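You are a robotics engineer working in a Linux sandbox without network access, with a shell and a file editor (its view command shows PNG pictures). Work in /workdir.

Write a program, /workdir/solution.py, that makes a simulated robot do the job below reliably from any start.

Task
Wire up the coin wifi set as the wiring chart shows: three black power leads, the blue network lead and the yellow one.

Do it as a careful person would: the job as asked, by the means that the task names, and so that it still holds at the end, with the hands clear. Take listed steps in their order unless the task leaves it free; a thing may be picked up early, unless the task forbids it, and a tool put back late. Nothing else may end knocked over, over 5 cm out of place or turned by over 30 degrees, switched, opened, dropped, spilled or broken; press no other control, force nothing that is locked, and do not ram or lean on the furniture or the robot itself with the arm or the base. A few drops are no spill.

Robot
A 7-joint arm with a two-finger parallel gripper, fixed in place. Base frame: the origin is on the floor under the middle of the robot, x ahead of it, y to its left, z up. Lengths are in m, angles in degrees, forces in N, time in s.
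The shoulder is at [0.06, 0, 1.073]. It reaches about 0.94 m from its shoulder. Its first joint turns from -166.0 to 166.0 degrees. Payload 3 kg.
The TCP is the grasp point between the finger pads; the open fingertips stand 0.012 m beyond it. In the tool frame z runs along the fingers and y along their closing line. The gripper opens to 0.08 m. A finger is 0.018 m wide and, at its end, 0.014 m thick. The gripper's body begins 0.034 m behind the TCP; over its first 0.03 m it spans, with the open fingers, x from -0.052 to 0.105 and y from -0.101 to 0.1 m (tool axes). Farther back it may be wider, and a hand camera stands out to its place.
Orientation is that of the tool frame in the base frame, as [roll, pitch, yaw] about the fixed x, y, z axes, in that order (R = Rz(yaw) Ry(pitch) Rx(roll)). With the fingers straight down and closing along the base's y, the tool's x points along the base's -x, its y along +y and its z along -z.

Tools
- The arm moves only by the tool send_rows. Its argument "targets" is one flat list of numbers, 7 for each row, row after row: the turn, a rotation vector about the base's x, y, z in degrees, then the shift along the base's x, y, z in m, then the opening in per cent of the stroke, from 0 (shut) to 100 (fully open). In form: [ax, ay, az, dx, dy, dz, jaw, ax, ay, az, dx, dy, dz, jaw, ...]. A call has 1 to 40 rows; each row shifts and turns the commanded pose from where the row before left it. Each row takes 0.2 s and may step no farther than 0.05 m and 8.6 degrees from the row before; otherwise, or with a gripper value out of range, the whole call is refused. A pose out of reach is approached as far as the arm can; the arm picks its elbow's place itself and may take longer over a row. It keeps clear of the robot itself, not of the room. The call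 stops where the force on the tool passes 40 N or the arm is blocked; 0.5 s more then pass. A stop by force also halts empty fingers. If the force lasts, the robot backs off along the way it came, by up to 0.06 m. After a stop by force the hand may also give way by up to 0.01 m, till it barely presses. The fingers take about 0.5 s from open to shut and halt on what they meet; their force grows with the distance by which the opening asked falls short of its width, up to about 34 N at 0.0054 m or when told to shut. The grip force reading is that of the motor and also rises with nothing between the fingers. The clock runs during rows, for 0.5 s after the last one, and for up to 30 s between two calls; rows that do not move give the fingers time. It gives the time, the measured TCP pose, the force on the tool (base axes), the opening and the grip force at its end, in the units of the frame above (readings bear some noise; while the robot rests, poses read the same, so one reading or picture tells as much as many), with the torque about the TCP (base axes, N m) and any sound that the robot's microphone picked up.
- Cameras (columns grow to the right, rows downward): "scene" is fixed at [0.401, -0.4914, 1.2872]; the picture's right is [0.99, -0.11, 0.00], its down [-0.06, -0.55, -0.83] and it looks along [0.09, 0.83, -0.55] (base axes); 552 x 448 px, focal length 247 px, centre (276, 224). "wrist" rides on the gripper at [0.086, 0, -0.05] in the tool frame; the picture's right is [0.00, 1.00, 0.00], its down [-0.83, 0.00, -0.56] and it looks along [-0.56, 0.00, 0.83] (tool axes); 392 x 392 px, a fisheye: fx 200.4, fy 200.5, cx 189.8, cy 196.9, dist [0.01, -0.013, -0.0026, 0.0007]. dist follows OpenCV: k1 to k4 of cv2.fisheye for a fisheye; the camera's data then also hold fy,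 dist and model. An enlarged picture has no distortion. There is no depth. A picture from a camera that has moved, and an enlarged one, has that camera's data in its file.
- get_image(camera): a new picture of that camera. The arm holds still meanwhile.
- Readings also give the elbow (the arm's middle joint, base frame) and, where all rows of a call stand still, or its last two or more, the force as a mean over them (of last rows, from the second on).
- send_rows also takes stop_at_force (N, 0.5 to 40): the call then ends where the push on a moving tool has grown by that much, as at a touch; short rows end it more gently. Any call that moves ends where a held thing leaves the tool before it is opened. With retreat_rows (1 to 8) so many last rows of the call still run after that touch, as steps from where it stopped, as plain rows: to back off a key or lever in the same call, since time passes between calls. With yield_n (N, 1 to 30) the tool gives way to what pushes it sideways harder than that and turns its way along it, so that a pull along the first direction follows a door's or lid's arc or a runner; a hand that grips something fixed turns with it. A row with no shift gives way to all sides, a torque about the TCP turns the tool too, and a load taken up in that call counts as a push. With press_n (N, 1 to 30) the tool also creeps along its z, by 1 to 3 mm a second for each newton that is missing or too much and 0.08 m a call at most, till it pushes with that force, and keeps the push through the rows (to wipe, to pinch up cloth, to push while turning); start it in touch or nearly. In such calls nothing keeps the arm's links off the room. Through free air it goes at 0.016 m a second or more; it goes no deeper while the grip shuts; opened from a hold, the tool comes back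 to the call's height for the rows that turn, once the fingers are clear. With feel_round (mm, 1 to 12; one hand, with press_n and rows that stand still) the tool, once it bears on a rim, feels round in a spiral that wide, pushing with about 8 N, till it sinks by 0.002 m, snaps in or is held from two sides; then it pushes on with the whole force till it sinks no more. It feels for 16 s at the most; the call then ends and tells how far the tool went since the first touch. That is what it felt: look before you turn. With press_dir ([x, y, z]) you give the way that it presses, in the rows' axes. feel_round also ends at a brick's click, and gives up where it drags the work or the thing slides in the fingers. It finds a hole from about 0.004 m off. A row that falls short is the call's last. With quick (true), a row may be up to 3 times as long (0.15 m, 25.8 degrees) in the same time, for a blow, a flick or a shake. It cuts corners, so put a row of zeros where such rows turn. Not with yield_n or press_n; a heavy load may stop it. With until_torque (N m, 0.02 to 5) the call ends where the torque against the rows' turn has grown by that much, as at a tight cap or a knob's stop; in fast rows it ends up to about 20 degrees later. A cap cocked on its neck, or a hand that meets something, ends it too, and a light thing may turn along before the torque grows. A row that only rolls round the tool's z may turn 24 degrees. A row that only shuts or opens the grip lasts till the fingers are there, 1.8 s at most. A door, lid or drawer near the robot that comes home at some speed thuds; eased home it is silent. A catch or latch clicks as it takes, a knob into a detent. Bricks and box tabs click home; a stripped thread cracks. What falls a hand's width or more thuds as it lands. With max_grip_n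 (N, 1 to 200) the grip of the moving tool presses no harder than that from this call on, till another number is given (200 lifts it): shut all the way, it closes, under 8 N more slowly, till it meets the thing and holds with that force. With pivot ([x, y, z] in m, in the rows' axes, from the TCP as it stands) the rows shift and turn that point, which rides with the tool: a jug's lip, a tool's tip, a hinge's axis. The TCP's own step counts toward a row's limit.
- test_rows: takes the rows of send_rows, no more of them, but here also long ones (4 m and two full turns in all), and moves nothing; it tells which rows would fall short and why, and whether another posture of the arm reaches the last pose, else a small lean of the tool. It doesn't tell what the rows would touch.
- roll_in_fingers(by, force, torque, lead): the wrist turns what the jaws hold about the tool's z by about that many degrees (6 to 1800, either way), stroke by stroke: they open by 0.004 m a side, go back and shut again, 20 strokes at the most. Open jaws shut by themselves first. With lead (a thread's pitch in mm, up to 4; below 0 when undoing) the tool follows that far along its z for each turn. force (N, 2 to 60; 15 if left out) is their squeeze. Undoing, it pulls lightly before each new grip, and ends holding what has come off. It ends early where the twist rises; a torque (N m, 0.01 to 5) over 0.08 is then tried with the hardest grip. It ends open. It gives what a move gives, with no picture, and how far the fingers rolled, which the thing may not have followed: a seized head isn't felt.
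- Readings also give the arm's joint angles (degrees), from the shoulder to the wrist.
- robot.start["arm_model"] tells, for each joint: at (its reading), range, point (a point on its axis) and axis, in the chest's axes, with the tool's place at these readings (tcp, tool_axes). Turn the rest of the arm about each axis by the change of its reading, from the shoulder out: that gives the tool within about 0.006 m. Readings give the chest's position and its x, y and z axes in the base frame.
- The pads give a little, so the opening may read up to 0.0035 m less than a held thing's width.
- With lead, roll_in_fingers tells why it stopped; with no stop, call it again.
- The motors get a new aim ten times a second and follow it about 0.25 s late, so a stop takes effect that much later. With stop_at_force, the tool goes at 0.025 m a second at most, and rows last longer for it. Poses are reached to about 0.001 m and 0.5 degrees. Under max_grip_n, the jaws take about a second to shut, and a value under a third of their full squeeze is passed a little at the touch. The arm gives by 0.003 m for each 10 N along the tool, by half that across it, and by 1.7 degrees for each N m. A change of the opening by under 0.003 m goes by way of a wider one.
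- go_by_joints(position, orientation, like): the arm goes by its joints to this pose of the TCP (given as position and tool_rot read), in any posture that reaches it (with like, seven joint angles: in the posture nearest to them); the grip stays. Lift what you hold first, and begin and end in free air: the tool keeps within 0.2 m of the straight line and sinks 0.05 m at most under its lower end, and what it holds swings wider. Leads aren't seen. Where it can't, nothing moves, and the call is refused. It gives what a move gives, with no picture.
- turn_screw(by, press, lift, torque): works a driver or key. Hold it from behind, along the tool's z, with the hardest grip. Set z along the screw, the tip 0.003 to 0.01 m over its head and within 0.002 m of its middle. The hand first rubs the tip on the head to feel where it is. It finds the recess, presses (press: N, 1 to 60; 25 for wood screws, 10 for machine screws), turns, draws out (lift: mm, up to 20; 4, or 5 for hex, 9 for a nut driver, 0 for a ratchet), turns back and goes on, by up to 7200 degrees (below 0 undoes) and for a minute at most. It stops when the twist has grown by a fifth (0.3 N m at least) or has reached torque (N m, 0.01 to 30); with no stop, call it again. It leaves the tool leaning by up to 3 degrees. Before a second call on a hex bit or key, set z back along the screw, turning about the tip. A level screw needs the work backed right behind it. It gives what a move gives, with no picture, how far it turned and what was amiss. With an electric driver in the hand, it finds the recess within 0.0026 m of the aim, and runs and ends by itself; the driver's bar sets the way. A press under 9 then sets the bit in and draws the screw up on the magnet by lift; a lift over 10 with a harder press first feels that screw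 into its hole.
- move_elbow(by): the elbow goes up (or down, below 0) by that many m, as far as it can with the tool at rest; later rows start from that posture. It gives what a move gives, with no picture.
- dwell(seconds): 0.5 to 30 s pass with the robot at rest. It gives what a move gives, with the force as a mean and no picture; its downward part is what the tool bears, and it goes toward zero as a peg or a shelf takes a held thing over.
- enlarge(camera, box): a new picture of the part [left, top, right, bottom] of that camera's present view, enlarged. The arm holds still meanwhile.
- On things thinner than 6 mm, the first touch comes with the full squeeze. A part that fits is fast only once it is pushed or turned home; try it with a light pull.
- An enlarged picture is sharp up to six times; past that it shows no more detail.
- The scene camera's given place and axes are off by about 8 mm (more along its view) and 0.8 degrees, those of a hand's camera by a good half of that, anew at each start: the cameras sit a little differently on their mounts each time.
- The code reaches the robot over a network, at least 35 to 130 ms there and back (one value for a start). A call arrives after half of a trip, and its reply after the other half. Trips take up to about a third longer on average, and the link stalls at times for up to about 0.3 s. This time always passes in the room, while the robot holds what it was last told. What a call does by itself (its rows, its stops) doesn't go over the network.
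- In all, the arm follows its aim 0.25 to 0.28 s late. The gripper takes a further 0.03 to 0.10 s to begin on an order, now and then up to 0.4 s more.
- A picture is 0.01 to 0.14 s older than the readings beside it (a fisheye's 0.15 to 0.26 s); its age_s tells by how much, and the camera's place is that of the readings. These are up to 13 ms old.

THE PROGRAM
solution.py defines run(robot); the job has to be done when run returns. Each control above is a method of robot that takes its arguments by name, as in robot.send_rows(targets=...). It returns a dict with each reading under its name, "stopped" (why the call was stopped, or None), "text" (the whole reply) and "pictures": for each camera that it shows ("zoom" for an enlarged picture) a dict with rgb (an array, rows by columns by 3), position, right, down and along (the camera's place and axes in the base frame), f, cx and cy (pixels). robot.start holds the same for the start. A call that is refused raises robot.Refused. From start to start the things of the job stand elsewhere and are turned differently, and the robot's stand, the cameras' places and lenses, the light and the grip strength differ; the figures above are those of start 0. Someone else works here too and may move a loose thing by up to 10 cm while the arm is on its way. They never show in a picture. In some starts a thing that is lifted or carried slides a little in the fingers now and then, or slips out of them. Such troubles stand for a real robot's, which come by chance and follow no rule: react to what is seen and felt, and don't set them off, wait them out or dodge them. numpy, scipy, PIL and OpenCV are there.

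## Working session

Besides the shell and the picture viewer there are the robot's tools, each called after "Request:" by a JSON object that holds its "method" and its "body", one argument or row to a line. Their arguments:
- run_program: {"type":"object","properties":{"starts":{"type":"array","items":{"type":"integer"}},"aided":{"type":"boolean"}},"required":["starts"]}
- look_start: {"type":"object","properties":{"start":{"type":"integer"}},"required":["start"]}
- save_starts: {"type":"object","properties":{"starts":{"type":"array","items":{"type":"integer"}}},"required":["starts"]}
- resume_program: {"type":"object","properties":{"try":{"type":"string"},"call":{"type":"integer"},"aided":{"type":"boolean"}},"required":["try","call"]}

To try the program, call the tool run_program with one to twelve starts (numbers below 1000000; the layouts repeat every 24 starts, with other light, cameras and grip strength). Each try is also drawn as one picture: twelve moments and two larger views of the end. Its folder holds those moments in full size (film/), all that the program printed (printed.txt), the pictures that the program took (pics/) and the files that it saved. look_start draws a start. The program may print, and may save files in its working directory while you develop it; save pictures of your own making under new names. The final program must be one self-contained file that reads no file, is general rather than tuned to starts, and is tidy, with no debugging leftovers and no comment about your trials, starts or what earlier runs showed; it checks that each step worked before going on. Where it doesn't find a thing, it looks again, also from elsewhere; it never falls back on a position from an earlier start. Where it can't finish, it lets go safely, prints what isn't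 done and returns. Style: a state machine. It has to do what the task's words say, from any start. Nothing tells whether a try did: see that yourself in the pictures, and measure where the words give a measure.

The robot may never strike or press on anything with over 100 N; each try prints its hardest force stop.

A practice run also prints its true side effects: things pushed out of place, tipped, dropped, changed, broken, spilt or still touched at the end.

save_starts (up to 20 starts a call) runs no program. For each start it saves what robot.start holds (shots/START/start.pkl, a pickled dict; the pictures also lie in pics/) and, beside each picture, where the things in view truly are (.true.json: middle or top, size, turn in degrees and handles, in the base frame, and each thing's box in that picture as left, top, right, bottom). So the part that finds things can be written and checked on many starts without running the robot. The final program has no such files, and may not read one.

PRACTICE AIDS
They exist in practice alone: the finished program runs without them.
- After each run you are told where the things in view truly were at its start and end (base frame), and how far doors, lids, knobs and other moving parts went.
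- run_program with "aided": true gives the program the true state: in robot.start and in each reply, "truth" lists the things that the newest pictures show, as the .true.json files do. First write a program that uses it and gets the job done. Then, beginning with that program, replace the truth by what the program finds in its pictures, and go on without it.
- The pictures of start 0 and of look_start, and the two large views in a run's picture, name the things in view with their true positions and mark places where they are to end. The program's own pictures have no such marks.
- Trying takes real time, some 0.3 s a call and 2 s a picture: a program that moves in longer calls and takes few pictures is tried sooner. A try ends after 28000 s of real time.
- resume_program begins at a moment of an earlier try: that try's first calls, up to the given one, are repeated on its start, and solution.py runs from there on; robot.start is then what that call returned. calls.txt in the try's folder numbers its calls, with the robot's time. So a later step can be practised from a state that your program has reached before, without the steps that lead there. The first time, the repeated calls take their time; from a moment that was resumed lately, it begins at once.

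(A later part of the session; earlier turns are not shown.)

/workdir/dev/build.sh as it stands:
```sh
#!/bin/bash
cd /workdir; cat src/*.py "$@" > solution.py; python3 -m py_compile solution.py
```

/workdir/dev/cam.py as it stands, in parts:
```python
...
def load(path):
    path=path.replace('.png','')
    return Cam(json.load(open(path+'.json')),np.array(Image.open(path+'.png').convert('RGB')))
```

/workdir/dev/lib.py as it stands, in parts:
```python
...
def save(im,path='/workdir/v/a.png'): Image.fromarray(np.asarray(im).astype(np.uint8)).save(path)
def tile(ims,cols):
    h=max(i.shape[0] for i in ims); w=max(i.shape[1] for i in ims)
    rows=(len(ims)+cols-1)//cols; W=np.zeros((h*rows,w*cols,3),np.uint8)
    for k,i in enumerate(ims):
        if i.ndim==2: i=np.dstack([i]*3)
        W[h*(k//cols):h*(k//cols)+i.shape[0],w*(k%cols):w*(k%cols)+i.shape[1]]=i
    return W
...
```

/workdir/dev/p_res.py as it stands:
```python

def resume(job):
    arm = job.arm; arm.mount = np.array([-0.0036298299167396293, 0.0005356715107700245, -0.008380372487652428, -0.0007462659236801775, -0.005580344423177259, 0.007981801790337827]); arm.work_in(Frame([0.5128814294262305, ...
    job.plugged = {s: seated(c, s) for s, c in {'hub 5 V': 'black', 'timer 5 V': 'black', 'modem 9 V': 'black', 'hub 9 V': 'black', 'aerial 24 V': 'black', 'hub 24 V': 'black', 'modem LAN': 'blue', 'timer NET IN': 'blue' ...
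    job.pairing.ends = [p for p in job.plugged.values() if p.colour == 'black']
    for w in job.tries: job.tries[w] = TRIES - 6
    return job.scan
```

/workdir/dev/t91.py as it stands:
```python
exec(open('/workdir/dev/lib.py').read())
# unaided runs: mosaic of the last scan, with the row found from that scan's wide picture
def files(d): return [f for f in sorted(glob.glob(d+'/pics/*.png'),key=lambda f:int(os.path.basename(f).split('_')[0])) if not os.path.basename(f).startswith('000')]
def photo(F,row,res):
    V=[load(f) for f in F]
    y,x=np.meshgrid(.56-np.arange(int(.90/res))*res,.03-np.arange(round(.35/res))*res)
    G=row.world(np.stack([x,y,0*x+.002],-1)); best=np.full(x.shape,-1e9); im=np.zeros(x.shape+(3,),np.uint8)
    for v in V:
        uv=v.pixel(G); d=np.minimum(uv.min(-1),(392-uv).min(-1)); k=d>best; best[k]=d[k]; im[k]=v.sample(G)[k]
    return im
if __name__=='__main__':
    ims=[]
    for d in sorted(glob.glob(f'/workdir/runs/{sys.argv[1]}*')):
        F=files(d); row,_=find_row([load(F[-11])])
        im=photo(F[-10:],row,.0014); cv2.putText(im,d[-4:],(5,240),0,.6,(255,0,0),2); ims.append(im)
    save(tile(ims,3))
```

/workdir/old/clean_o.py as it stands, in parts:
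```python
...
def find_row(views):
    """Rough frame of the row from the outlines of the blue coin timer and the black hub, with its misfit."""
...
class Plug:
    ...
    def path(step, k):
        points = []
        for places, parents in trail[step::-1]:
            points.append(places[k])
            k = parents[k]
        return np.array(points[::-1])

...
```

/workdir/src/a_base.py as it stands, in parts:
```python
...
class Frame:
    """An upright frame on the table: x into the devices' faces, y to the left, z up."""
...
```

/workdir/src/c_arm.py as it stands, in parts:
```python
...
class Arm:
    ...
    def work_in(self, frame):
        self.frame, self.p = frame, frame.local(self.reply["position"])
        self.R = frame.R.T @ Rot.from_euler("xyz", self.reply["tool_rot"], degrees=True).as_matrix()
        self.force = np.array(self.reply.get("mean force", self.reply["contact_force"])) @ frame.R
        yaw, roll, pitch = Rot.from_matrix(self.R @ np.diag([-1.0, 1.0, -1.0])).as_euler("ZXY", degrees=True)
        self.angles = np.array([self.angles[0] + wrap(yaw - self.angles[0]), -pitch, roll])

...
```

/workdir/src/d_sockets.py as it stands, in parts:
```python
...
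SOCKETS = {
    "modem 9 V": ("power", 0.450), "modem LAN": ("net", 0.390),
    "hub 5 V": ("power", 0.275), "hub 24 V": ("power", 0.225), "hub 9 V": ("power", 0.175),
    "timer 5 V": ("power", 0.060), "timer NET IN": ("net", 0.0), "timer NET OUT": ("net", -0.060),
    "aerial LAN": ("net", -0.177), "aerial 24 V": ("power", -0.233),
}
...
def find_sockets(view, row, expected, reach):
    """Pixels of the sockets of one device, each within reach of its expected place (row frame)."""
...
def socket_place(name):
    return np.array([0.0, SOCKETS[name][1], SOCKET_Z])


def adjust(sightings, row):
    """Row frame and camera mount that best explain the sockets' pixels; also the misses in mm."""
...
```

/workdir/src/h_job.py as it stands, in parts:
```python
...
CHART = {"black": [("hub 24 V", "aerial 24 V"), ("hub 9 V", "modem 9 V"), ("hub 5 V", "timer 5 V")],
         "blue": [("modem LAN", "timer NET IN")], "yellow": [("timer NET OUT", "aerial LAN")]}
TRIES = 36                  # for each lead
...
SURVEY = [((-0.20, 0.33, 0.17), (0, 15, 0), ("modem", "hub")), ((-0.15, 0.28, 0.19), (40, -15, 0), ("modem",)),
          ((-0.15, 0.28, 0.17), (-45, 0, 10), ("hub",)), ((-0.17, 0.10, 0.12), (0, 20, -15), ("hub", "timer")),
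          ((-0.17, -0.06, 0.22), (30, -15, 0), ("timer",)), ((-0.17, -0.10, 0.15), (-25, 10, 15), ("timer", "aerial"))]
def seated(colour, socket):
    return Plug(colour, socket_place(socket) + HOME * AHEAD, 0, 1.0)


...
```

```bash
cd /workdir && cat > dev/t92.py <<'E'
import sys,re
for d in sys.argv[1:]:
    print(d)
    L=[l.split() for l in open(f'/workdir/runs/{d}/calls.txt')]
    t=0; line=''; ne=0
    for l in L:
        n,tt,name=int(l[0]),float(l[1]),l[3]; extra=' '.join(l[4:])
        if name=='enlarge':
            ne+=1
            if ne==10: print(line); line=f'[{n}] '
        else:
            if 0<ne<10: line+='Z '
            ne=0
            if name=='send_rows': line+=f'{tt-t:.1f}{"!"+extra if extra else ""} '
            elif name=='go_by_joints': line+='J '
            elif name=='test_rows': line+='T '
        t=tt
    print(line)
E
python3 dev/t92.py 058_start3016 058_start3022 058_start3023 050_start2003
```

```text
058_start3016
0.8 2.7 2.9 Z 2.1 Z 3.0 Z 2.3 Z 2.1 Z 2.6 Z 3.2 
[44] 10.4 Z 2.1 1.2 0.8 0.9 0.8 3.0 0.8 0.8 1.6 1.0 1.2 4.2 1.8 0.8 0.8 0.8 0.8 4.4 1.6 2.2 1.2 1.4 1.4 3.4 J 
[85] 6.5 Z 1.4 1.4 0.8 0.8 3.0 0.9 1.4 1.0 1.4 2.2 T 2.2 2.2 3.2 2.0 0.8 0.8 1.0 0.8 4.3 1.6 2.0 1.2 1.4 1.4 2.7 J 
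[129] 5.7 Z 1.5 1.3 0.8 0.8 0.8 3.0 0.9 1.8 1.5 1.4 2.0 T 2.4 2.2 3.2 1.9 0.8 0.8 0.8 0.8 4.1 1.6 2.2 1.2 1.4 1.4 2.8 J 
[174] 5.0 Z 1.4 1.2 0.8 0.9 0.8 3.0 0.8 1.6 1.0 1.4 1.8 T 2.2 2.2 2.8 2.0 0.9 0.8 0.8 0.8 3.1 3.8 1.6 1.9 1.0 1.4 1.4 2.6 J 
[220] 5.3 Z 1.4 1.4 1.0 0.8 0.8 3.2 0.8 1.6 1.0 1.4 4.8 1.9 0.8 0.8 0.8 0.8 3.6 1.6 1.8 1.2 1.4 1.4 3.6 
[259] 4.5 Z 1.4 1.2 0.9 0.8 0.8 3.0 0.8 1.8 1.0 1.4 4.8 1.4 2.0 0.8 0.8 0.8 0.8 4.1 1.6 2.0 1.2 1.4 1.4 2.8 
[299] 3.6 Z 1.5 1.4 0.8 0.8 0.8 3.0 0.8 1.8 1.0 1.5 4.0 2.0 0.8 0.8 0.8 0.8 2.8 4.8 1.6 2.0 1.2 1.4 1.4 3.2 
[339] 3.7 Z 1.5 1.4 0.8 0.8 0.8 3.0 1.0 0.8 1.8 1.0 1.2 4.1 2.4 1.2 1.6 1.4 4.3 J 
[373] 3.6 Z 1.3 1.4 0.8 0.8 0.8 3.2 1.0 1.5 1.0 1.4 4.6 1.8 1.0 0.8 0.8 0.8 4.1 1.6 1.9 1.2 1.4 1.2 2.9 
[412] 5.5 Z 1.4 1.2 0.8 0.8 0.9 3.0 0.8 2.0 1.0 1.4 2.9 11.8 4.6 1.0 4.6 1.6 4.0 1.9 0.7 0.8 0.9 0.8 3.8 1.6 2.1 1.2 1.4 1.4 2.9 
[458] 4.5 Z 1.3 1.2 3.0 0.9 1.6 1.5 1.6 3.0 2.1 0.8 0.8 4.2 1.6 2.0 1.2 1.4 1.4 3.3 
[492] 
058_start3022
1.2 2.7 3.0 Z 2.1 Z 3.0 Z 2.4 Z 2.1 Z 2.5 Z 3.1 J 
[45] 8.3 Z 1.3 1.3 0.8 0.8 0.8 3.0 0.8 1.6 0.9 1.4 4.7 1.4 1.8 0.7 0.8 4.3 1.6 2.1 1.2 1.4 1.4 3.3 
[83] 6.0 Z 1.4 1.3 0.8 0.8 0.8 3.0 0.8 1.6 1.5 1.4 3.8 1.8 0.8 0.8 0.8 0.8 4.0 1.6 2.0 1.2 1.4 1.2 2.6 
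[122] 7.2 3.5 Z 1.5 1.3 0.7 3.0 0.8 1.4 1.0 1.2 2.4 T 3.2 2.3 4.0 19.7 4.6 3.0 4.6 4.5 4.6 1.8 0.8 0.8 0.8 0.8 4.2 1.6 2.1 1.0 1.4 1.4 2.8 J 
[173] 5.0 Z 1.4 1.2 0.7 0.9 0.7 3.2 0.8 1.6 1.0 1.4 1.8 T 2.7 2.2 3.8 1.8 0.8 4.1 1.6 2.0 1.1 1.4 1.4 2.6 J 
[215] 6.1 Z 1.3 1.4 0.8 3.0 1.6 1.5 1.4 4.7 1.7 2.0 0.8 0.8 0.8 4.1 1.6 2.2 1.2 1.4 1.4 3.6 
[251] 5.6 Z 1.5 1.2 0.8 0.8 3.0 1.4 1.5 1.4 1.8 T 2.2 2.3 4.0 1.9 0.8 0.8 0.8 0.8 4.4 1.5 2.1 1.2 1.4 1.4 2.6 
[293] 6.0 Z 1.3 1.2 0.8 0.8 0.8 3.0 0.8 1.9 2.6 8.5 4.1 8.4 1.4 1.2 1.6 1.4 2.9 
[326] 5.7 3.3 Z 1.3 1.4 0.8 3.0 0.7 1.6 1.0 1.4 4.7 1.6 18.8 3.2 4.6 4.4 4.4 1.8 4.2 1.5 2.0 1.2 1.4 1.4 3.2 
[367] 4.2 Z 1.2 1.4 0.8 0.8 0.8 3.2 0.8 1.8 1.0 1.4 4.0 2.0 0.8 0.8 4.3 1.5 2.0 1.2 1.4 1.5 2.8 
[404] 4.4 Z 1.3 1.2 0.8 0.8 0.8 3.3 0.8 1.8 1.0 1.4 2.4 1.2 0.8 1.4 2.8 
[435] 4.4 Z 1.3 1.2 0.8 3.0 1.6 1.0 1.3 4.4 1.8 4.1 1.6 1.8 1.2 1.4 1.2 3.0 
[467] 4.2 1.3 0.9 0.7 0.8 3.0 1.8 1.0 4.0 4.0 11.7 4.0 4.6 1.6 4.2 1.8 0.8 4.2 1.6 2.0 1.2 1.5 1.4 2.8 
[504] 4.4 Z 1.4 1.2 0.7 0.8 0.8 3.0 1.6 1.0 1.4 3.0 1.8 0.8 0.8 3.7 7.6 6.6 2.2 1.6 1.9 0.8 0.8 0.8 0.8 3.5 7.4 8.3 2.0 4.0 2.6 1.4 1.6 1.4 3.8 
[553] 4.6 Z 1.3 1.4 0.8 0.8 0.8 2.8 0.8 1.6 1.0 1.4 3.3 2.0 0.8 0.8 0.8 0.8 2.8 6.5 7.6 2.0 1.8 2.1 0.8 3.2 17.2 17.8 2.0 3.8 3.0 1.2 1.8 1.4 3.6 
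[602] 4.4 Z 1.4 1.3 0.7 0.8 0.8 3.0 1.6 1.0 1.4 3.2 1.8 2.8 7.0 7.4 2.0 1.6 2.0 0.8 0.8 3.1 11.0 10.0 1.8 4.5 3.3 1.2 1.8 1.4 3.8 
[647] 4.7 Z 1.4 1.4 0.8 0.8 0.8 3.0 0.8 1.6 1.0 1.4 4.0 2.0 0.8 0.8 3.0 8.5 7.3 2.0 1.5 2.0 0.8 3.3 10.9 17.0 2.0 3.8 3.4 1.2 1.8 1.4 3.6 
[694] 4.5 Z 1.4 1.5 0.8 0.7 0.8 3.2 0.8 1.6 1.0 1.4 3.3 1.7 0.8 0.8 0.8 0.8 2.8 7.3 8.6 1.6 2.1 1.2 1.4 1.4 4.0 
[735] 
058_start3023
1.0 3.7 2.9 Z 2.1 Z 3.0 Z 2.3 Z 2.3 Z 2.5 Z 3.0 
[44] 8.0 Z 1.4 1.4 0.8 0.8 0.8 3.0 0.8 1.7 1.5 1.5 4.8 1.8 2.0 0.8 0.8 0.9 0.8 4.0 1.6 1.7 1.2 1.4 1.4 3.4 
[84] 5.1 Z 1.4 1.2 0.8 0.8 0.8 3.0 0.8 1.8 1.0 1.4 4.7 1.5 1.7 0.8 0.8 4.0 1.6 1.7 1.4 1.4 1.4 3.7 
[122] 5.4 Z 1.4 1.2 0.8 0.8 0.8 3.2 0.8 1.6 1.5 1.4 4.1 2.0 0.8 0.8 0.9 0.8 4.0 1.6 1.8 1.2 1.4 1.4 2.6 
[161] 5.9 Z 1.3 1.3 0.7 0.8 0.8 3.1 0.8 1.6 1.0 1.4 4.0 2.0 0.8 0.8 0.8 0.8 4.2 1.6 2.1 1.0 1.4 1.4 2.6 
[200] 6.6 Z 1.9 Z 1.3 1.2 0.8 0.8 0.8 3.0 0.8 1.4 2.6 8.4 5.2 8.6 1.2 1.6 1.4 2.8 
[236] 4.8 Z 1.4 1.4 0.8 0.8 0.8 3.0 0.8 1.6 1.6 1.4 2.5 T 3.0 2.9 3.2 1.8 0.8 0.9 0.8 0.8 3.9 1.6 1.9 1.2 1.4 1.4 2.8 
[280] 3.5 1.2 0.8 3.0 0.8 1.8 1.0 8.5 1.6 1.8 1.2 1.4 1.4 2.8 
[306] 4.2 Z 1.3 1.4 0.8 0.8 0.8 3.2 0.8 1.6 1.0 1.4 1.8 T 2.2 2.2 2.8 1.8 0.8 0.8 0.8 0.8 4.0 1.6 1.9 1.2 1.4 1.4 2.7 
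[350] 3.5 1.2 0.8 3.0 0.8 1.6 1.0 17.0 1.6 1.9 1.2 1.4 1.4 2.8 
[376] 3.9 Z 1.4 1.4 0.8 0.8 0.8 3.0 0.8 1.6 1.5 1.4 1.9 T 2.3 2.2 2.8 1.8 0.8 1.0 4.0 1.6 2.0 1.2 1.4 1.8 3.2 
[418] 3.8 Z 1.4 Z 3.2 1.4 0.8 0.9 0.8 3.2 0.8 1.8 1.0 4.0 3.8 18.8 4.7 1.4 4.5 4.3 4.4 1.8 0.8 0.8 0.8 4.2 1.6 1.8 1.0 1.4 1.4 3.2 
[467] 5.2 Z 1.4 1.2 0.8 0.8 0.8 3.2 0.8 1.6 0.9 1.5 4.6 1.8 0.8 0.8 0.8 0.8 4.2 1.6 2.0 1.2 1.4 1.4 2.8 
[506] 5.9 Z 1.4 1.4 3.0 0.8 1.6 1.0 1.4 1.8 T 2.0 1.8 4.5 4.7 0.8 2.6 1.0 1.8 1.4 4.6 1.2 
[543] 3.4 1.4 1.0 3.0 2.0 1.2 1.4 1.4 3.4 1.4 0.7 0.9 0.8 3.2 0.8 1.6 1.0 8.0 1.7 1.8 1.0 1.4 1.4 2.4 1.4 0.8 3.0 0.8 1.6 1.0 17.2 1.6 2.0 1.0 1.4 1.4 2.6 
[592] 3.2 Z 1.3 1.4 0.8 0.8 0.8 3.0 0.8 1.6 1.0 1.4 2.2 T 4.0 2.3 1.6 1.7 0.8 0.9 0.8 0.8 4.0 1.6 2.0 1.2 1.4 1.4 2.8 J 
[637] 4.1 Z 3.7 Z 1.4 1.2 0.8 0.8 0.8 3.0 1.8 1.0 1.1 2.0 1.2 4.6 1.9 
[670] 6.1 1.6 Z 1.3 1.2 0.8 3.2 0.8 1.8 1.0 1.4 1.9 T 1.9 1.9 4.6 1.2 11.7 4.6 3.0 4.7 2.5 4.6 2.8 1.0 1.6 1.2 4.0 
[714] 4.3 Z 1.5 1.2 0.8 0.8 0.8 2.8 0.8 1.6 1.0 1.4 3.2 1.8 0.9 0.8 0.8 0.8 4.3 1.6 1.7 1.2 1.4 1.6 3.2 
[753] 5.4 Z 1.3 1.2 0.9 3.0 0.8 1.4 1.0 1.4 1.8 T 1.8 1.8 8.3 3.4 2.6 2.6 2.6 2.6 2.6 2.6 1.8 1.2 1.6 1.4 4.3 
[795] 4.1 Z 1.4 1.4 0.9 0.8 0.8 3.0 2.2 1.0 1.5 15.3 1.4 3.4 2.6 2.6 2.6 4.6 4.6 4.6 3.8 1.2 1.6 1.4 4.2 
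[834] 4.2 Z 1.5 1.2 0.9 0.7 0.8 3.2 1.8 1.0 1.2 1.8 1.5 3.6 1.4 0.8 0.8 0.8 3.0 0.8 1.8 1.0 4.1 3.4 11.7 3.6 4.6 1.8 3.5 1.8 0.8 4.2 1.6 1.9 1.2 1.4 1.6 3.2 
[887] 3.3 1.2 0.8 0.9 0.7 3.0 0.8 1.9 1.5 17.2 1.6 1.7 1.8 1.4 1.4 2.7 
[915] 3.4 Z 1.3 1.4 0.8 0.8 0.8 3.0 0.8 1.9 1.0 1.4 4.0 1.8 1.0 0.8 0.8 0.8 3.9 1.6 1.8 1.2 1.4 1.5 2.8 
[954] 
050_start2003
0.8 2.9 2.9 Z 2.2 Z 3.0 Z 2.4 Z 2.1 Z 2.5 Z 3.0 J 
[45] 7.5 Z 1.4 1.5 0.8 0.8 0.9 3.0 0.8 1.6 1.0 1.4 2.5 11.8 4.8 2.8 4.6 1.7 6.8 4.0 2.8 1.2 1.7 1.4 3.4 J 
[86] 5.2 Z 1.3 1.5 0.8 0.8 3.0 0.9 1.6 1.0 1.2 3.6 2.1 0.8 0.8 0.8 0.8 4.4 1.6 2.3 1.4 1.4 1.4 3.6 
[124] 4.9 Z 1.3 1.2 0.9 0.8 3.0 0.8 1.6 1.1 1.4 3.7 1.8 0.8 0.8 0.9 0.8 4.4 1.6 2.2 1.2 1.4 1.4 2.6 
[162] 4.8 Z 1.4 1.4 0.8 0.8 0.9 3.0 0.8 1.6 1.1 1.5 4.6 2.0 1.8 0.8 4.4 1.6 2.0 1.4 1.4 1.4 3.7 
[199] 4.7 Z 1.4 1.3 0.9 0.8 0.8 3.0 0.8 1.6 1.5 1.5 3.2 1.8 0.9 0.8 0.8 0.8 4.2 1.7 2.2 1.0 1.4 1.4 2.8 
[238] 5.4 Z 1.5 1.4 0.9 0.8 0.8 3.2 0.8 1.7 1.0 1.4 4.6 1.8 0.8 4.1 1.6 2.1 1.3 1.4 1.4 2.9 
[274] 4.8 Z 1.4 1.2 0.8 0.9 0.8 3.2 0.8 1.7 1.0 1.4 3.4 2.0 0.9 0.8 0.8 0.8 4.3 1.6 2.1 1.0 1.4 1.4 2.7 J 
[314] 5.2 Z 1.4 1.2 0.8 0.8 0.8 3.1 0.8 1.9 2.7 8.2 6.5 8.2 1.4 1.2 1.6 1.4 4.2 
[347] 4.0 Z 1.3 1.4 0.9 0.8 0.8 3.2 0.8 5.9 0.8 1.2 1.8 1.5 3.1 
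[376] 4.1 Z 1.3 1.5 0.9 0.8 0.8 2.9 0.8 1.8 1.0 1.2 1.8 1.5 3.2 J 
[406] 4.1 Z 1.3 1.4 0.8 0.8 3.1 0.8 1.8 1.0 1.4 3.5 18.8 4.8 2.6 4.6 4.7 1.2 4.8 1.0 2.8 1.2 1.6 1.6 3.5 J 
[447] 3.9 Z 1.3 1.4 0.8 0.8 0.9 3.0 1.0 2.3 1.1 1.2 1.8 1.4 3.4 
[476] 4.2 Z 1.3 1.2 0.9 0.8 0.8 3.0 1.9 1.0 1.4 3.3 18.8 3.4 4.7 4.6 1.3 4.7 1.3 2.8 1.2 1.7 1.2 3.8 
[515] 4.2 Z 1.3 1.3 0.8 0.8 3.0 0.8 1.7 1.0 1.4 1.9 T 2.2 2.4 3.6 1.9 1.0 0.8 0.8 0.8 4.2 1.7 2.1 1.2 1.4 1.4 3.2 
[558] 4.5 Z 1.3 1.4 0.9 0.8 0.8 3.0 0.8 1.8 1.1 1.4 1.8 T 4.2 2.0 3.8 1.8 0.8 0.8 0.9 0.8 2.8 5.8 14.1 1.7 1.9 1.2 1.5 1.4 2.9 J 
[605] 5.4 Z 1.5 1.4 0.9 0.8 1.5 3.1 0.8 1.6 1.0 1.4 4.3 2.0 0.8 0.8 0.9 0.8 3.8 7.9 1.7 2.1 1.3 1.4 1.4 4.0 
[645] 3.9 Z 1.3 1.3 0.9 0.8 0.8 3.0 0.9 1.6 1.0 1.6 3.8 1.8 0.8 0.9 1.0 0.8 3.8 1.6 2.0 1.2 1.5 1.4 2.8 
[684] 
```

```bash
cd /workdir && grep -h "" runs/0[3-5]*/log.txt | grep -o "[0-9.]* [A-Za-z].*" | grep -i "40 N\|passed\|force on" | cut -c1-260 | head -5; grep -l "40 N\|passed" runs/0[3-5]*/log.txt | head -30; cat runs/0[45]*/log.txt | grep "^       " | sed -E 's/.*\] 0\.[0-9]+ //' | sed -E 's/[0-9.]+/#/g' | sort | uniq -c | sort -rn | head -20
```

```text
76 send {'stop_at_force': 16} [-15.6 -60.2  36.6] F [-0.6  0.3  0.5] 0.0143 stopped in row 17: the force on the tool changed by as much as was asked; the commanded po snap
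78 send {'stop_at_force': 14} [-15.7 -60.1  36.6] F [-0.5  0.1  1.2] 0.0143 stopped in row 7: the force on the tool changed by as much as was asked; the commanded pos 
184 send {'stop_at_force': 4} [-182.1   -1.7   21.7] F [-0.4 -0.8  0.5] 0.0037 stopped in row 9: the force on the tool changed by as much as was asked; the commanded pos 
393 send {'stop_at_force': 16} [-21.4 390.2  35.8] F [-0.1  1.2  0.7] 0.0142 stopped in row 16: the force on the tool changed by as much as was asked; the commanded po snap
395 send {'stop_at_force': 14} [-21.3 390.1  35.8] F [-1.1  1.3  0.8] 0.0142 stopped in row 6: the force on the tool changed by as much as was asked; the commanded pos 
runs/047_start154/log.txt
runs/051_start226/log.txt
  11116  
   1095 stopped in row #: the force on the tool changed by as much as was asked; the commanded pos 
    809 stopped in row #: the force on the tool changed by as much as was asked; the commanded po snap
    349        TEST True
    267 stopped in row #: the force on the tool changed by as much as was asked; the commanded po 
    145 stopped in row #: it sank and bears again, or is held from two sides; the commanded pose  snap
    122 stopped in row #: it sank and bears again, or is held from two sides; the commanded pose  
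     97  pop
     37        TEST False
     17 stopped in row #: the held thing left the tool; the commanded pose is now the measured one 
     12 stopped in row #: it sank and bears again, or is held from two sides; the commanded pose i snap
      5  thud
      2 stopped in row #: the held thing left the tool; the commanded pose is now the measured one thud
      2 stopped in row #: the held thing left the tool; the commanded pose is now the measured on thud
      2  snap
      1 stopped in row #: the force on the tool passed its limit at # N (the readings are from af pop
      1 stopped in row #: the force on the tool passed its limit at # N (the readings are from af 
      1 stopped in row #: the force on the tool passed its limit at # N (the readings are from a pop
      1 stopped in row #: the force on the tool changed by as much as was asked; the commanded pos snap
      1  thud, thud, thud, thud
```

```bash
cd /workdir && cmp solution.py old/clean_o.py && cat > solution.py <<'E'
def run(robot):
    print(robot.start.get("text", "")[:900])
E
grep -B8 -A4 "passed its limit" runs/047_start154/log.txt runs/051_start226/log.txt | cut -c1-250 | head -70
```

```text
runs/047_start154/log.txt-       570 send {'max_grip_n': 200} [-139.4    4.6   15.2] F [-0.1  0.5  0.4] 0.0153  
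runs/047_start154/log.txt-       572 send {'max_grip_n': 200} [-140.3    3.6   75.6] F [ 0.2  0.1 -0.7] 0.0801  
runs/047_start154/log.txt-572 748s/797 shift > scan to yel(-160,70,107|-4.38) at [-140.3    3.6]
runs/047_start154/log.txt-585 753s/819 sort_out > choose yel(-17,80,62|0.58) | in ['hub 5 V', 'modem 9 V', 'hub 9 V', 'aerial 24 V', 'hub 24 V', 'modem LAN', 'timer NET IN', 'timer 5 V'] margin 25.0 FALSE ['yel(-17,80,62|0.58)'] RAISED [([-48.9, 91.6
runs/047_start154/log.txt-585 753s/819 choose > scan 
runs/047_start154/log.txt-       586 send {} [-143.6  188.7  377.5] F [ 0.6 -0.6 -0.3] 0.0801  pop
runs/047_start154/log.txt-598 759s/835 scan > check_socket ['aerial 24 V', 'hub 24 V']
runs/047_start154/log.txt-       600 short [-15.9 228.7  58. ] [-179.8, 0.9, -134.9] [54.0, 38.4, 10.3, 107.3, -12.1, 34.7, 26.9] clock: 766.0 position: [0.3383, 0.5713, 0.7983] tool_rot: [-179.8, 0.9, -134.9] contact_force: [-6.0, 3.8, 21.8] ft_torq
runs/047_start154/log.txt:       601 send {} [-13.5 228.9  57.4] F [-0.3  1.3  3.3] 0.0195 stopped in row 4: the force on the tool passed its limit at 41 N (the readings are from af 
runs/047_start154/log.txt-       602 send {'max_grip_n': 200} [-13.4 228.7  57.9] F [-0.6  0.8  1.5] 0.0224  
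runs/047_start154/log.txt-       604 send {'max_grip_n': 200} [-13.9 229.2  72.9] F [-0.3 -0.4 -0.4] 0.0797  
runs/047_start154/log.txt-604 772s/856 check_socket > check_socket 
runs/047_start154/log.txt-       610 send {'stop_at_force': 3} [ -17.3 -233.6   33.4] F [0.1 0.9 0.7] 0.0223  
--
runs/047_start154/log.txt-1409 1852s/1986 approach > take yel(-145,-38,-23|0.56) -> aerial LAN cost 8.0  roll 0 z 13.6
runs/047_start154/log.txt-       1415 send {'stop_at_force': 3} [-147.3  -35.6   14.5] F [-0.1  0.5  0.1] 0.0226  
runs/047_start154/log.txt-       1416 send {'stop_at_force': 3} [-147.7  -36.8   14.7] F [-0.2  0.8  0.8] 0.0226  
runs/047_start154/log.txt-       1417 send {'max_grip_n': 8} [-147.7  -36.7   14. ] F [ 0.1 -0.2  0.2] 0.0118  
runs/047_start154/log.txt-       1418 send {'max_grip_n': 200} [-147.7  -36.8   14. ] F [-1.1 -0.2  0.4] 0.0114  
runs/047_start154/log.txt-1419 1865s/2001 take > straighten gap 0.0114 held [ 2.4  0.  -8. ]
runs/047_start154/log.txt-       1420 send {'stop_at_force': 6} [-150.   -22.3   81.8] F [ 1.  -2.4 -0.9] 0.0114 stopped in row 4: the force on the tool changed by as much as was asked; the commanded pos 
runs/047_start154/log.txt-1420 1869s/2008 straighten > lay_down at [-150.   -22.3   81.8] [-11.7   0.4   0. ]
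runs/047_start154/log.txt:       1421 send {} [-155.   -39.8   94.4] F [ 7.4 -1.3 -3.1] 0.0114 stopped in row 14: the force on the tool passed its limit at 46 N (the readings are from a pop
runs/047_start154/log.txt-       1422 send {'stop_at_force': 3} [-154.3  -39.4   53.9] F [ 1.6  1.9 -0.9] 0.0114  
runs/047_start154/log.txt-       1423 send {'stop_at_force': 3} [-154.1  -39.    16.3] F [2.3 2.  0.4] 0.0114 stopped in row 20: the force on the tool changed by as much as was asked; the commanded po 
runs/047_start154/log.txt-       1424 send {'max_grip_n': 200} [-154.5  -38.8   16.8] F [2.8 2.6 1. ] 0.0201  
runs/047_start154/log.txt-       1426 send {'max_grip_n': 200} [-153.   -39.    74.1] F [ 4.7  0.1 -1.6] 0.0263  
--
runs/051_start226/log.txt-365 480s/558 approach > take blu(-89,124,-95|1.01) -> modem LAN cost 4.1  roll 4 z 15.8
runs/051_start226/log.txt-       371 send {'stop_at_force': 3} [-90.5 126.1  17.1] F [-0.2  0.6  0.7] 0.0224  
runs/051_start226/log.txt-       372 send {'stop_at_force': 3} [-89.2 126.1  14.4] F [ 0.7 -0.8  0.3] 0.0224  
runs/051_start226/log.txt-       373 send {'max_grip_n': 8} [-89.2 126.1  14.6] F [-0.4 -0.2  0.7] 0.0149  
runs/051_start226/log.txt-       374 send {'max_grip_n': 200} [-89.2 126.1  14.6] F [ 0.1  0.1 -0.7] 0.0139  
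runs/051_start226/log.txt-       TEST True
runs/051_start226/log.txt-      SHED 1 [-100.4  125.5  120.3] [-86.3   0.3  -0.3]
runs/051_start226/log.txt-380 501s/595 take > carry gap 0.0139 held [ 2.2  0.  -8.6]
runs/051_start226/log.txt:       381 send {} [-94.1 175.9 175.3] F [ 5.7  2.  -8.3] 0.014 stopped in row 7: the force on the tool passed its limit at 40 N (the readings are from af pop
runs/051_start226/log.txt-381 503s/602 carry > lay_down 
runs/051_start226/log.txt-       382 send {} [-166.4  206.9  188.4] F [-0.2 -0.2  0.4] 0.014  pop
runs/051_start226/log.txt-384 513s/635 lay_down > put_down to blu(-240,240,-139|-1.72) at [-237.4  238.8]
runs/051_start226/log.txt-       385 send {'stop_at_force': 3} [-238.8  239.7   16.5] F [-1.1 -0.   1.8] 0.014 stopped in row 12: the force on the tool changed by as much as was asked; the commanded po 
```

Request:
{"method": "resume_program", "body": {
  "try": "058_start3016",
  "call": 339
}}

```text
start 3016: the program ran to its end; ended at 396 s after 0 calls; force stops 0; side effects: none; picture: runs/059_start3016/film.png
truly, at the start (base frame, m): power lead middle [0.136, 0.722, 0.742]; power plug middle [0.196, 0.572, 0.746], turned -151.0 degrees; power plug middle [0.231, 0.592, 0.746], turned -151.0 degrees; power lead middle [0.458, 0.218, 0.742]; power plug middle [0.352, 0.34, 0.746], turned 34.0 degrees; power plug middle [0.385, 0.362, 0.746], turned 34.0 degrees; power lead middle [0.174, 0.547, 0.745]; power plug middle [0.308, 0.46, 0.746], turned -114.0 degrees; power plug middle [0.324, 0.497, 0.746], turned -114.0 degrees; blue network lead middle [0.08, 0.563, 0.742]; blue network plug middle [0.207, 0.468, 0.746], turned -119.0 degrees; blue network plug middle [0.227, 0.503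, 0.746], turned -119.0 degrees; yellow network lead middle [0.481, 0.318, 0.743]; yellow network plug middle [0.417, 0.412, 0.746], turned 24.0 degrees; yellow network plug middle [0.453, 0.429, 0.746], turned 24.0 degrees
truly, at the end (base frame, m): power lead middle [0.172, 0.622, 0.75]; power plug middle [0.343, 0.57, 0.766], turned -45.0 degrees; power plug middle [0.149, 0.764, 0.766], turned -45.0 degrees; power lead middle [0.401, 0.374, 0.751]; power plug middle [0.308, 0.606, 0.766], turned -45.0 degrees; power plug middle [0.632, 0.282, 0.765], turned -45.0 degrees; power lead middle [0.219, 0.533, 0.75]; power plug middle [0.425, 0.489, 0.766], turned -45.0 degrees; power plug middle [0.273, 0.641, 0.765], turned -45.0 degrees; blue network lead middle [0.072, 0.573, 0.746]; blue network plug middle [0.208, 0.467, 0.746], turned -109.0 degrees; blue network plug middle [0.193, 0.723, 0.765], turned -45.0 degrees; yellow network lead middle [0.481, 0.318, 0.743]; yellow network plug middle [0.417, 0.412, 0.746], turned 24.0 degrees; yellow network plug middle [0.453, 0.429, 0.746], turned 24.0 degrees
3.38 times; it has an f, cx and cy of its own
```

```bash
cd /workdir; ls runs | tail -2
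```

```text
058_start3023
059_start3016
```

```bash
cd /workdir && cp old/clean_o.py solution.py && cat > dev/t93.py <<'E'
exec(open('/workdir/dev/t91.py').read().split("if __name__")[0])
d=f'/workdir/runs/{sys.argv[1]}'; F=files(d)
# groups: wrist picture followed by zooms
G=[]
for f in F:
    if 'zoom' in f: G[-1].append(f)
    else: G.append([f])
ims=[]
for g in G[-int(sys.argv[2]):]:
    if len(g)==2:
        im=load(g[1]).rgb.copy(); im=np.ascontiguousarray(im.astype(np.uint8)); cv2.putText(im,os.path.basename(g[1])[:4],(5,25),0,.7,(255,0,0),2); ims.append(cv2.resize(im,(392,392)))
    elif len(g)==11:
        row,_=find_row([load(g[0])]); im=photo(g[1:],row,.0009)[:,-392:]; im=cv2.resize(im,(392,392)); ims.append(im)
save(tile(ims,5))
E
python3 dev/t93.py 058_start3022 15
```

```text
(no output)
```

View /workdir/v/a.png

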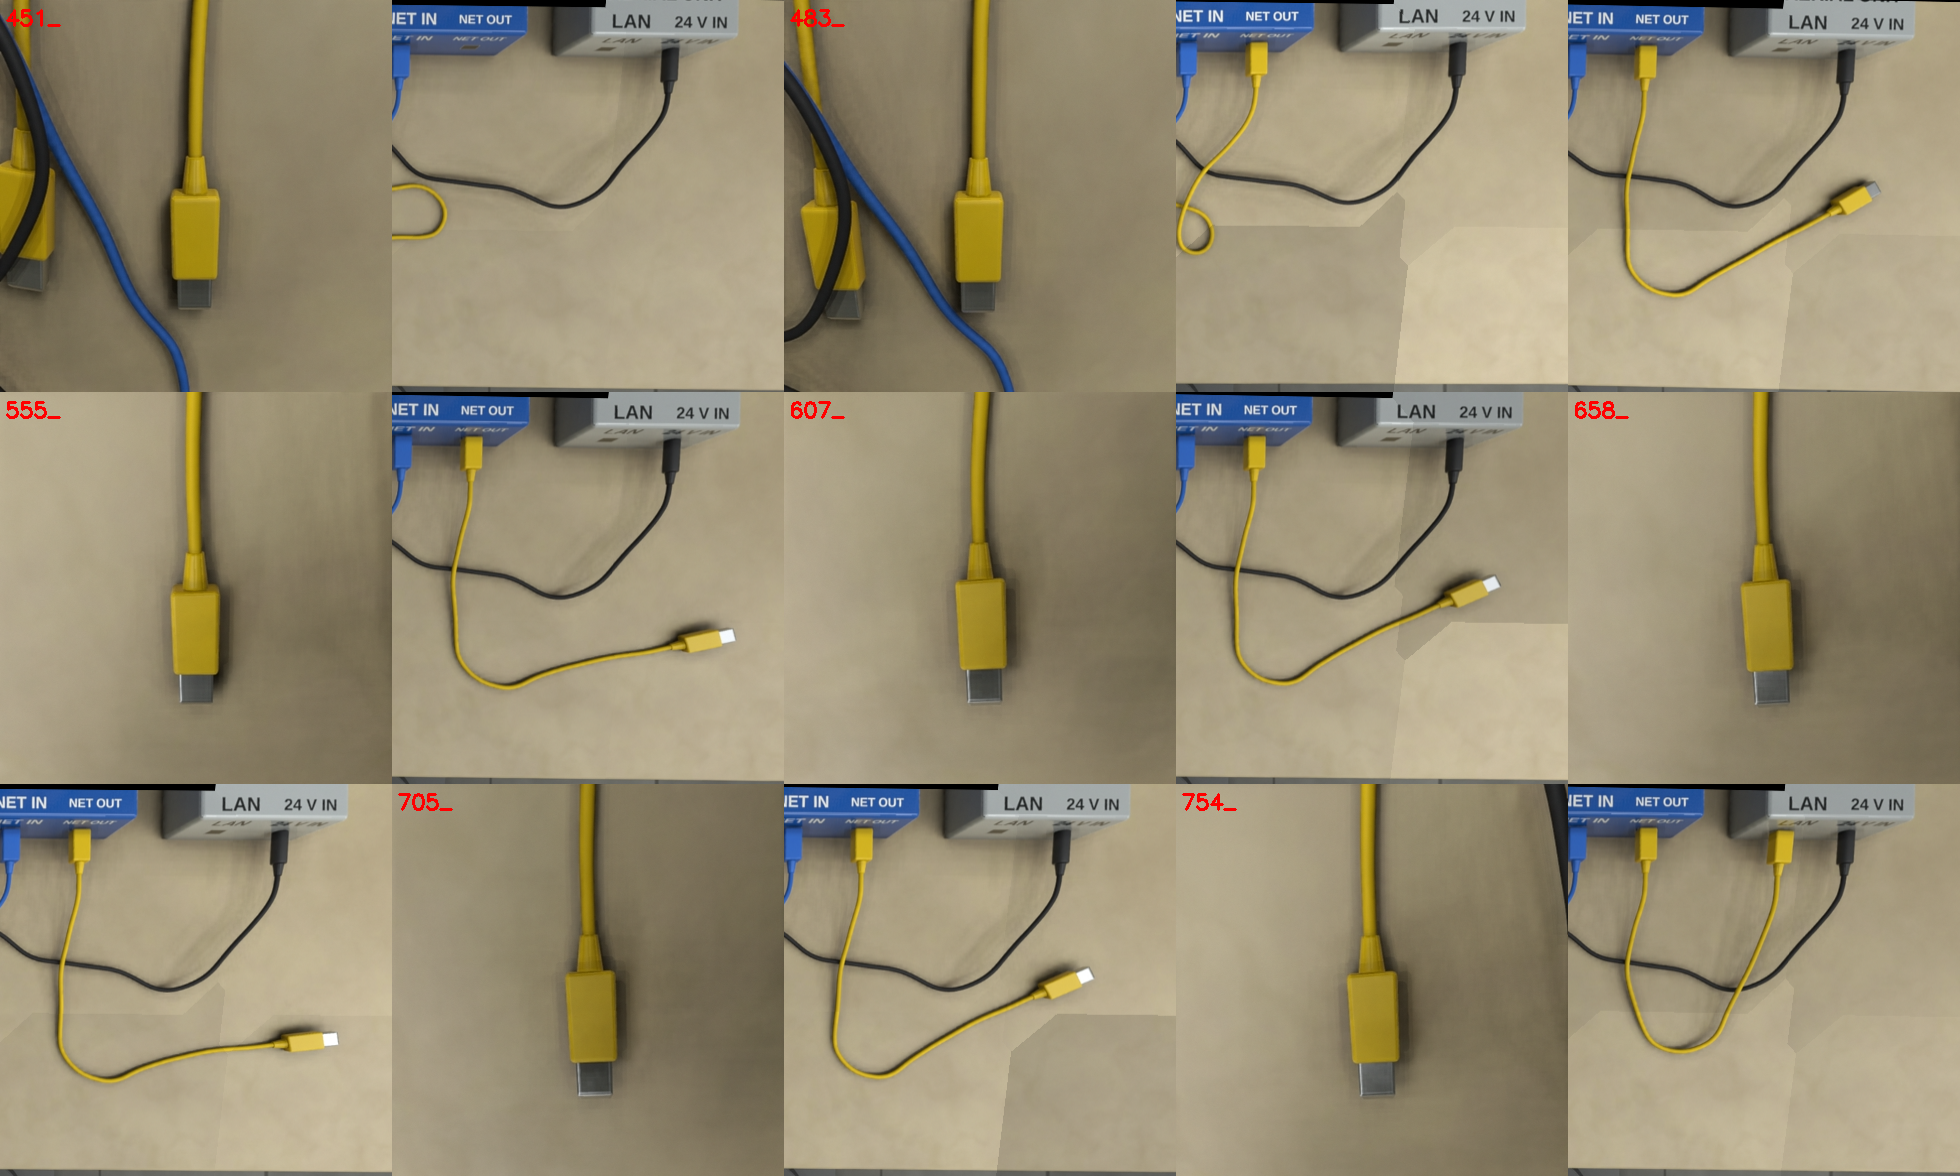

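```bash
cd /workdir && grep -l "def resume" dev/*.py; cat $(grep -l "def resume" dev/*.py | head -1) | head -40; cat dev/lib.py | head -40; ls runs/058_start3022/pics | sort -n | grep png | head -40 | tr '\n' ' '; cat src/d_sockets.py
```

```text
dev/mkres.py
dev/p_res.py
dev/p_x10.py
dev/p_x11.py
dev/p_x12.py
dev/p_x13.py
dev/p_x14.py
dev/p_x15.py
dev/p_x16.py
dev/p_x8.py
dev/p_x9.py
import sys,pickle,glob
d=sorted(glob.glob(f'/workdir/runs/{sys.argv[1]}*'))[0]; rec=pickle.load(open(d+'/rec.pkl','rb')); x=[r for r in rec if r['call']==int(sys.argv[2])][0]
open('/workdir/dev/p_res.py','w').write(f'''
def resume(job):
    arm = job.arm; arm.mount = np.array({x['mount'].tolist()}); arm.work_in(Frame({x['o'].tolist()}, {x['yaw']}))
    job.plugged = {{s: seated(c, s) for s, c in {x['plugged']}.items()}}
    job.pairing.ends = [p for p in job.plugged.values() if p.colour == 'black']
    for w in job.tries: job.tries[w] = TRIES - 6
    for c in CHART: next(job.rollers[c])
    return job.scan
''')
import glob, json, os, pickle, sys, time
from PIL import Image
for _f in sorted(glob.glob('/workdir/src/*.py')):
    exec(compile(open(_f).read(), _f, 'exec'))
def loadpic(path):
    path=path.replace('.png','')
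    d=json.load(open(path+'.json')); d['rgb']=np.array(Image.open(path+'.png').convert('RGB')); return d
def load(path,mount=None): return View(loadpic(path),mount)
def save(im,path='/workdir/v/a.png'): Image.fromarray(np.asarray(im).astype(np.uint8)).save(path)
def tile(ims,cols):
    h=max(i.shape[0] for i in ims); w=max(i.shape[1] for i in ims)
    rows=(len(ims)+cols-1)//cols; W=np.zeros((h*rows,w*cols,3),np.uint8)
    for k,i in enumerate(ims):
        if i.ndim==2: i=np.dstack([i]*3)
        W[h*(k//cols):h*(k//cols)+i.shape[0],w*(k%cols):w*(k%cols)+i.shape[1]]=i
    return W
np.set_printoptions(precision=4,suppress=True,linewidth=170)
class Run:
    def __init__(s,name):
        s.dir=sorted(glob.glob(f'/workdir/runs/{name}*'))[-1]; s.rec=pickle.load(open(s.dir+'/rec.pkl','rb'))
        s.files=[f for f in sorted(glob.glob(s.dir+'/pics/*.png'),key=lambda f:int(os.path.basename(f).split('_')[0])) if not os.path.basename(f).startswith('000')]
        r=s.rec[0]; s.row=Frame(r['o'],r['yaw']); s.mount=r['mount']
    def view(s,k): return load(s.files[k-1],s.mount)
    def sheet(s,i):
        n=s.rec[i]['pics']; return Sheet([s.view(k) for k in range(n-9,n+1)],s.row,(-.31,-.42),(0.005,.68),.0006)
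    def plugged(s,i): return {k:seated(c,k) for k,c in s.rec[i]['plugged'].items()}
    def loose(s,i,sh):
        L=[]
        for c,n in dict(black=6,blue=2,yellow=2).items():
            t=[p for p in s.plugged(i).values() if p.colour==c]
            if len(t)<n: L+=find_plugs(sh,c,n-len(t),t)
        return L
    def photo(s,i,res=.001):
        n=s.rec[i]['pics']; V=[s.view(k) for k in range(n-9,n+1)]
        y,x=np.meshgrid(.62-np.arange(int(.97/res))*res,.02-np.arange(round(.35/res))*res)
        G=s.row.world(np.stack([x,y,0*x+.002],-1)); best=np.full(x.shape,-1e9); im=np.zeros(x.shape+(3,),np.uint8)
        for v in V:
            uv=v.pixel(G); d=np.minimum(uv.min(-1),(392-uv).min(-1)); k=d>best; best[k]=d[k]; im[k]=v.sample(G)[k]
        return im
def pl(p): return p and f"{p.colour[:3]}({p.p[0]*1000:.0f},{p.p[1]*1000:.0f},{p.yaw:.0f}|{p.score:.2f})"
000_scene.png 000_wrist.png 004_wrist.png 008_wrist.png 009_zoom.png 010_zoom.png 014_wrist.png 015_zoom.png 019_wrist.png 020_zoom.png 023_wrist.png 024_zoom.png 025_zoom.png 029_wrist.png 030_zoom.png 033_wrist.png 034_zoom.png 035_zoom.png 041_wrist.png 042_zoom.png 043_zoom.png 044_zoom.png 045_zoom.png 046_zoom.png 047_zoom.png 048_zoom.png 049_zoom.png 050_zoom.png 051_zoom.png 055_wrist.png 056_zoom.png 086_wrist.png 087_zoom.png 088_zoom.png 089_zoom.png 090_zoom.png 091_zoom.png 092_zoom.png 093_zoom.png 094_zoom.png 

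# ---------------------------------------------------------------- sockets

# The set, left to right: each socket's kind and its place along the row.
SOCKETS = {
    "modem 9 V": ("power", 0.450), "modem LAN": ("net", 0.390),
    "hub 5 V": ("power", 0.275), "hub 24 V": ("power", 0.225), "hub 9 V": ("power", 0.175),
    "timer 5 V": ("power", 0.060), "timer NET IN": ("net", 0.0), "timer NET OUT": ("net", -0.060),
    "aerial LAN": ("net", -0.177), "aerial 24 V": ("power", -0.233),
}
SOCKET_Z = 0.025
HOLE = {"power": (0.0033, 0.0033), "net": (0.0066, 0.0046)}      # half width and half height


def hole_outline(kind):
    """Points on a hole's edge with their outward normals, side by side in four equal groups."""
    a, b = HOLE[kind]
    if kind == "power":
        t = np.radians(np.arange(32) * 11.25 - 39.375)
        normals = np.c_[np.cos(t), np.sin(t)]
        return normals * a, normals
    normals = np.repeat([[1.0, 0], [0, 1], [-1, 0], [0, -1]], 8, axis=0)
    along = np.tile(np.linspace(-0.75, 0.75, 8), 4)[:, None] * normals[:, ::-1]
    return (normals + along) * [a, b], normals


def face_picture(view, row, centre, half, res):
    """Log brightness of the face plane round centre (row frame): columns run along y, rows along z."""
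    ny, nz = int(half[0] / res), int(half[1] / res)
    y, z = np.meshgrid(np.arange(-ny, ny + 1) * res, np.arange(-nz, nz + 1) * res)
    light = view.rgb[..., :2].astype(np.float32) @ np.float32([0.7, 0.3])
    return view.sample(row.world(centre + np.stack([0 * y, y, z], -1)), light), np.array([ny, nz])


def hole_response(face, kind, res):
    """How well a dark hole with a lighter rim fits at each pixel, judged by its weakest side."""
    g = cv2.GaussianBlur(np.log(face + 12), (0, 0), 0.0003 / res)
    gy, gz = (cv2.Sobel(g, cv2.CV_32F, *d, scale=0.000125 / res) for d in ((1, 0), (0, 1)))
    points, normals = hole_outline(kind)
    sides, r = [], int(0.008 / res)
    for side in np.arange(32).reshape(4, 8):
        slope = normals[side].mean(0)
        kernel = np.zeros((2 * r + 1, 2 * r + 1), np.float32)
        np.add.at(kernel, tuple(np.round(points[side] / res + r).astype(int).T[::-1]), 1 / 8)
        edge = cv2.filter2D(float(slope[0]) * gy + float(slope[1]) * gz, -1, kernel)
        sides.append(cv2.dilate(edge, np.ones((3, 3))))
    return 0.75 * np.min(sides, axis=0) + 0.25 * np.mean(sides, axis=0)


def centre_hole(view, row, centre, kind):
    """The hole's middle on the face plane from its edge, to a fraction of a pixel; None if no edge fits."""
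    res = 0.0001
    face, mid = face_picture(view, row, centre, (0.010, 0.008), res)
    face = cv2.GaussianBlur(face, (0, 0), 1.5)
    points, normals = hole_outline(kind)
    t = np.arange(-14, 15) * res
    at = (points[:, None] + normals[:, None] * t[:, None]) / res + mid
    slope = np.gradient(ndimage.map_coordinates(face, [at[..., 1], at[..., 0]], order=1), axis=1)
    weight = np.maximum(slope - 0.6 * slope.max(1, keepdims=True), 0) + 1e-9
    edge = (weight * t).sum(1) / weight.sum(1)
    A = np.c_[normals, normals ** 2]
    fit = least_squares(lambda q: (A @ q - edge) / 0.00015, np.zeros(4), loss="cauchy", x_scale=0.001)
    if np.mean(abs(fit.fun) < 2) < 0.75:
        return None
    return centre + np.r_[0, fit.x[:2]]


def find_sockets(view, row, expected, reach):
    """Pixels of the sockets of one device, each within reach of its expected place (row frame)."""
    res, maps = 0.0004, {}
    for name, centre in expected.items():
        face, mid = face_picture(view, row, centre, (reach + 0.012, reach + 0.010), res)
        maps[name] = hole_response(face, SOCKETS[name][0], res)
    total = sum(np.sqrt(cv2.dilate(m, np.ones((11, 11))).clip(0, 0.6)) for m in maps.values())
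    y, z = np.meshgrid(np.arange(total.shape[1]) - mid[0], np.arange(total.shape[0]) - mid[1])
    total[np.maximum(abs(y), abs(z)) > reach / res] = 0
    best = np.unravel_index(cv2.GaussianBlur(total, (0, 0), 2).argmax(), total.shape)
    found = {}
    for name, m in maps.items():
        m = np.where(np.hypot(y - y[best], z - z[best]) < 0.005 / res, cv2.GaussianBlur(m, (0, 0), 1), 0)
        k = np.unravel_index(m.argmax(), m.shape)
        centre = expected[name] + np.array([0, y[k], z[k]]) * res
        for _ in range(2):
            if centre is not None:
                centre = centre_hole(view, row, centre, SOCKETS[name][0])
        if m[k] > 0.06 and centre is not None:
            found[name] = view.pixel(row.world(centre))
    return found


def socket_place(name):
    return np.array([0.0, SOCKETS[name][1], SOCKET_Z])


def adjust(sightings, row):
    """Row frame and camera mount that best explain the sockets' pixels; also the misses in mm."""
    def misses(q):
        frame, out = Frame(row.o + q[6:9], row.yaw + np.degrees(q[9])), []
        for view, name, uv in sightings:
            p = frame.world(socket_place(name))
            out.append((view.remount(q).pixel(p) - uv) / view.f * np.linalg.norm(p - view.p) * 1000)
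        return frame, np.ravel(out)

    def residuals(q):
        frame, miss = misses(q)
        return np.r_[miss / 0.2, q[:3] / 0.005, q[3:6] / 0.01, (frame.o[2] - TABLE_Z) / 0.005]

    q = least_squares(residuals, np.zeros(10), loss="soft_l1", x_scale=0.001).x
    frame, miss = misses(q)
    return frame, q[:6], np.linalg.norm(miss.reshape(-1, 2), axis=1)
```

```bash
cd /workdir && cat > dev/mkres2.py <<'E'
exec(open('/workdir/dev/t91.py').read().split("if __name__")[0])
d=f'/workdir/runs/{sys.argv[1]}'; F=files(d)
row,_=find_row([load(F[0])]); Z=[f for f in F if 'zoom' in f]; s=[]
for place,angles,devices in SURVEY:
    for device in devices:
        expected={n:socket_place(n) for n in SOCKETS if n.startswith(device)}; v=load(Z.pop(0),np.zeros(6))
        s+=[(v,*x) for x in find_sockets(v,row,expected,.025).items()]
row,mount,miss=adjust(s,row); print(row.o,row.yaw,mount,[(n,round(m,2)) for (_,n,_),m in zip(s,miss)])
out=sys.argv[2].split(',')
plugged={k:c for c,W in CHART.items() for w in W for k in w if k not in out}
open('/workdir/dev/p_res.py','w').write(f'''
def resume(job):
    arm = job.arm; arm.mount = np.array({mount.tolist()}); arm.work_in(Frame({row.o.tolist()}, {row.yaw}))
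    job.plugged = {{s: seated(c, s) for s, c in {plugged}.items()}}
    job.pairing.ends = [p for p in job.plugged.values() if p.colour == 'black']
    for w in job.tries: job.tries[w] = TRIES - 3
    return job.scan
''')
E
python3 dev/mkres2.py 058_start3022 "aerial LAN" && dev/build.sh dev/p_run.py dev/p_res.py
```

```text
[0.6104 0.0855 0.7406] -0.014138280497139721 [-0.0011  0.0027 -0.004   0.0043 -0.0025  0.002 ] [('modem 9 V', np.float64(0.1)), ('modem LAN', np.float64(0.14)), ('hub 5 V', np.float64(0.04)), ('hub 24 V', np.float64(0.08)), ('hub 9 V', np.float64(0.11)), ('modem 9 V', np.float64(0.07)), ('modem LAN', np.float64(0.06)), ('hub 5 V', np.float64(0.09)), ('hub 24 V', np.float64(0.05)), ('hub 9 V', np.float64(0.05)), ('hub 5 V', np.float64(0.08)), ('hub 24 V', np.float64(0.04)), ('hub 9 V', np.float64(0.02)), ('timer 5 V', np.float64(0.1)), ('timer NET IN', np.float64(0.05)), ('timer NET OUT', np.float64(0.07)), ('timer 5 V', np.float64(0.18)), ('timer NET IN', np.float64(0.08)), ('timer NET OUT', np.float64(0.1)), ('timer 5 V', np.float64(0.05)), ('timer NET IN', np.float64(0.07)), ('timer NET OUT', np.float64(0.05)), ('aerial LAN', np.float64(0.09)), ('aerial 24 V', np.float64(0.17))]
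```

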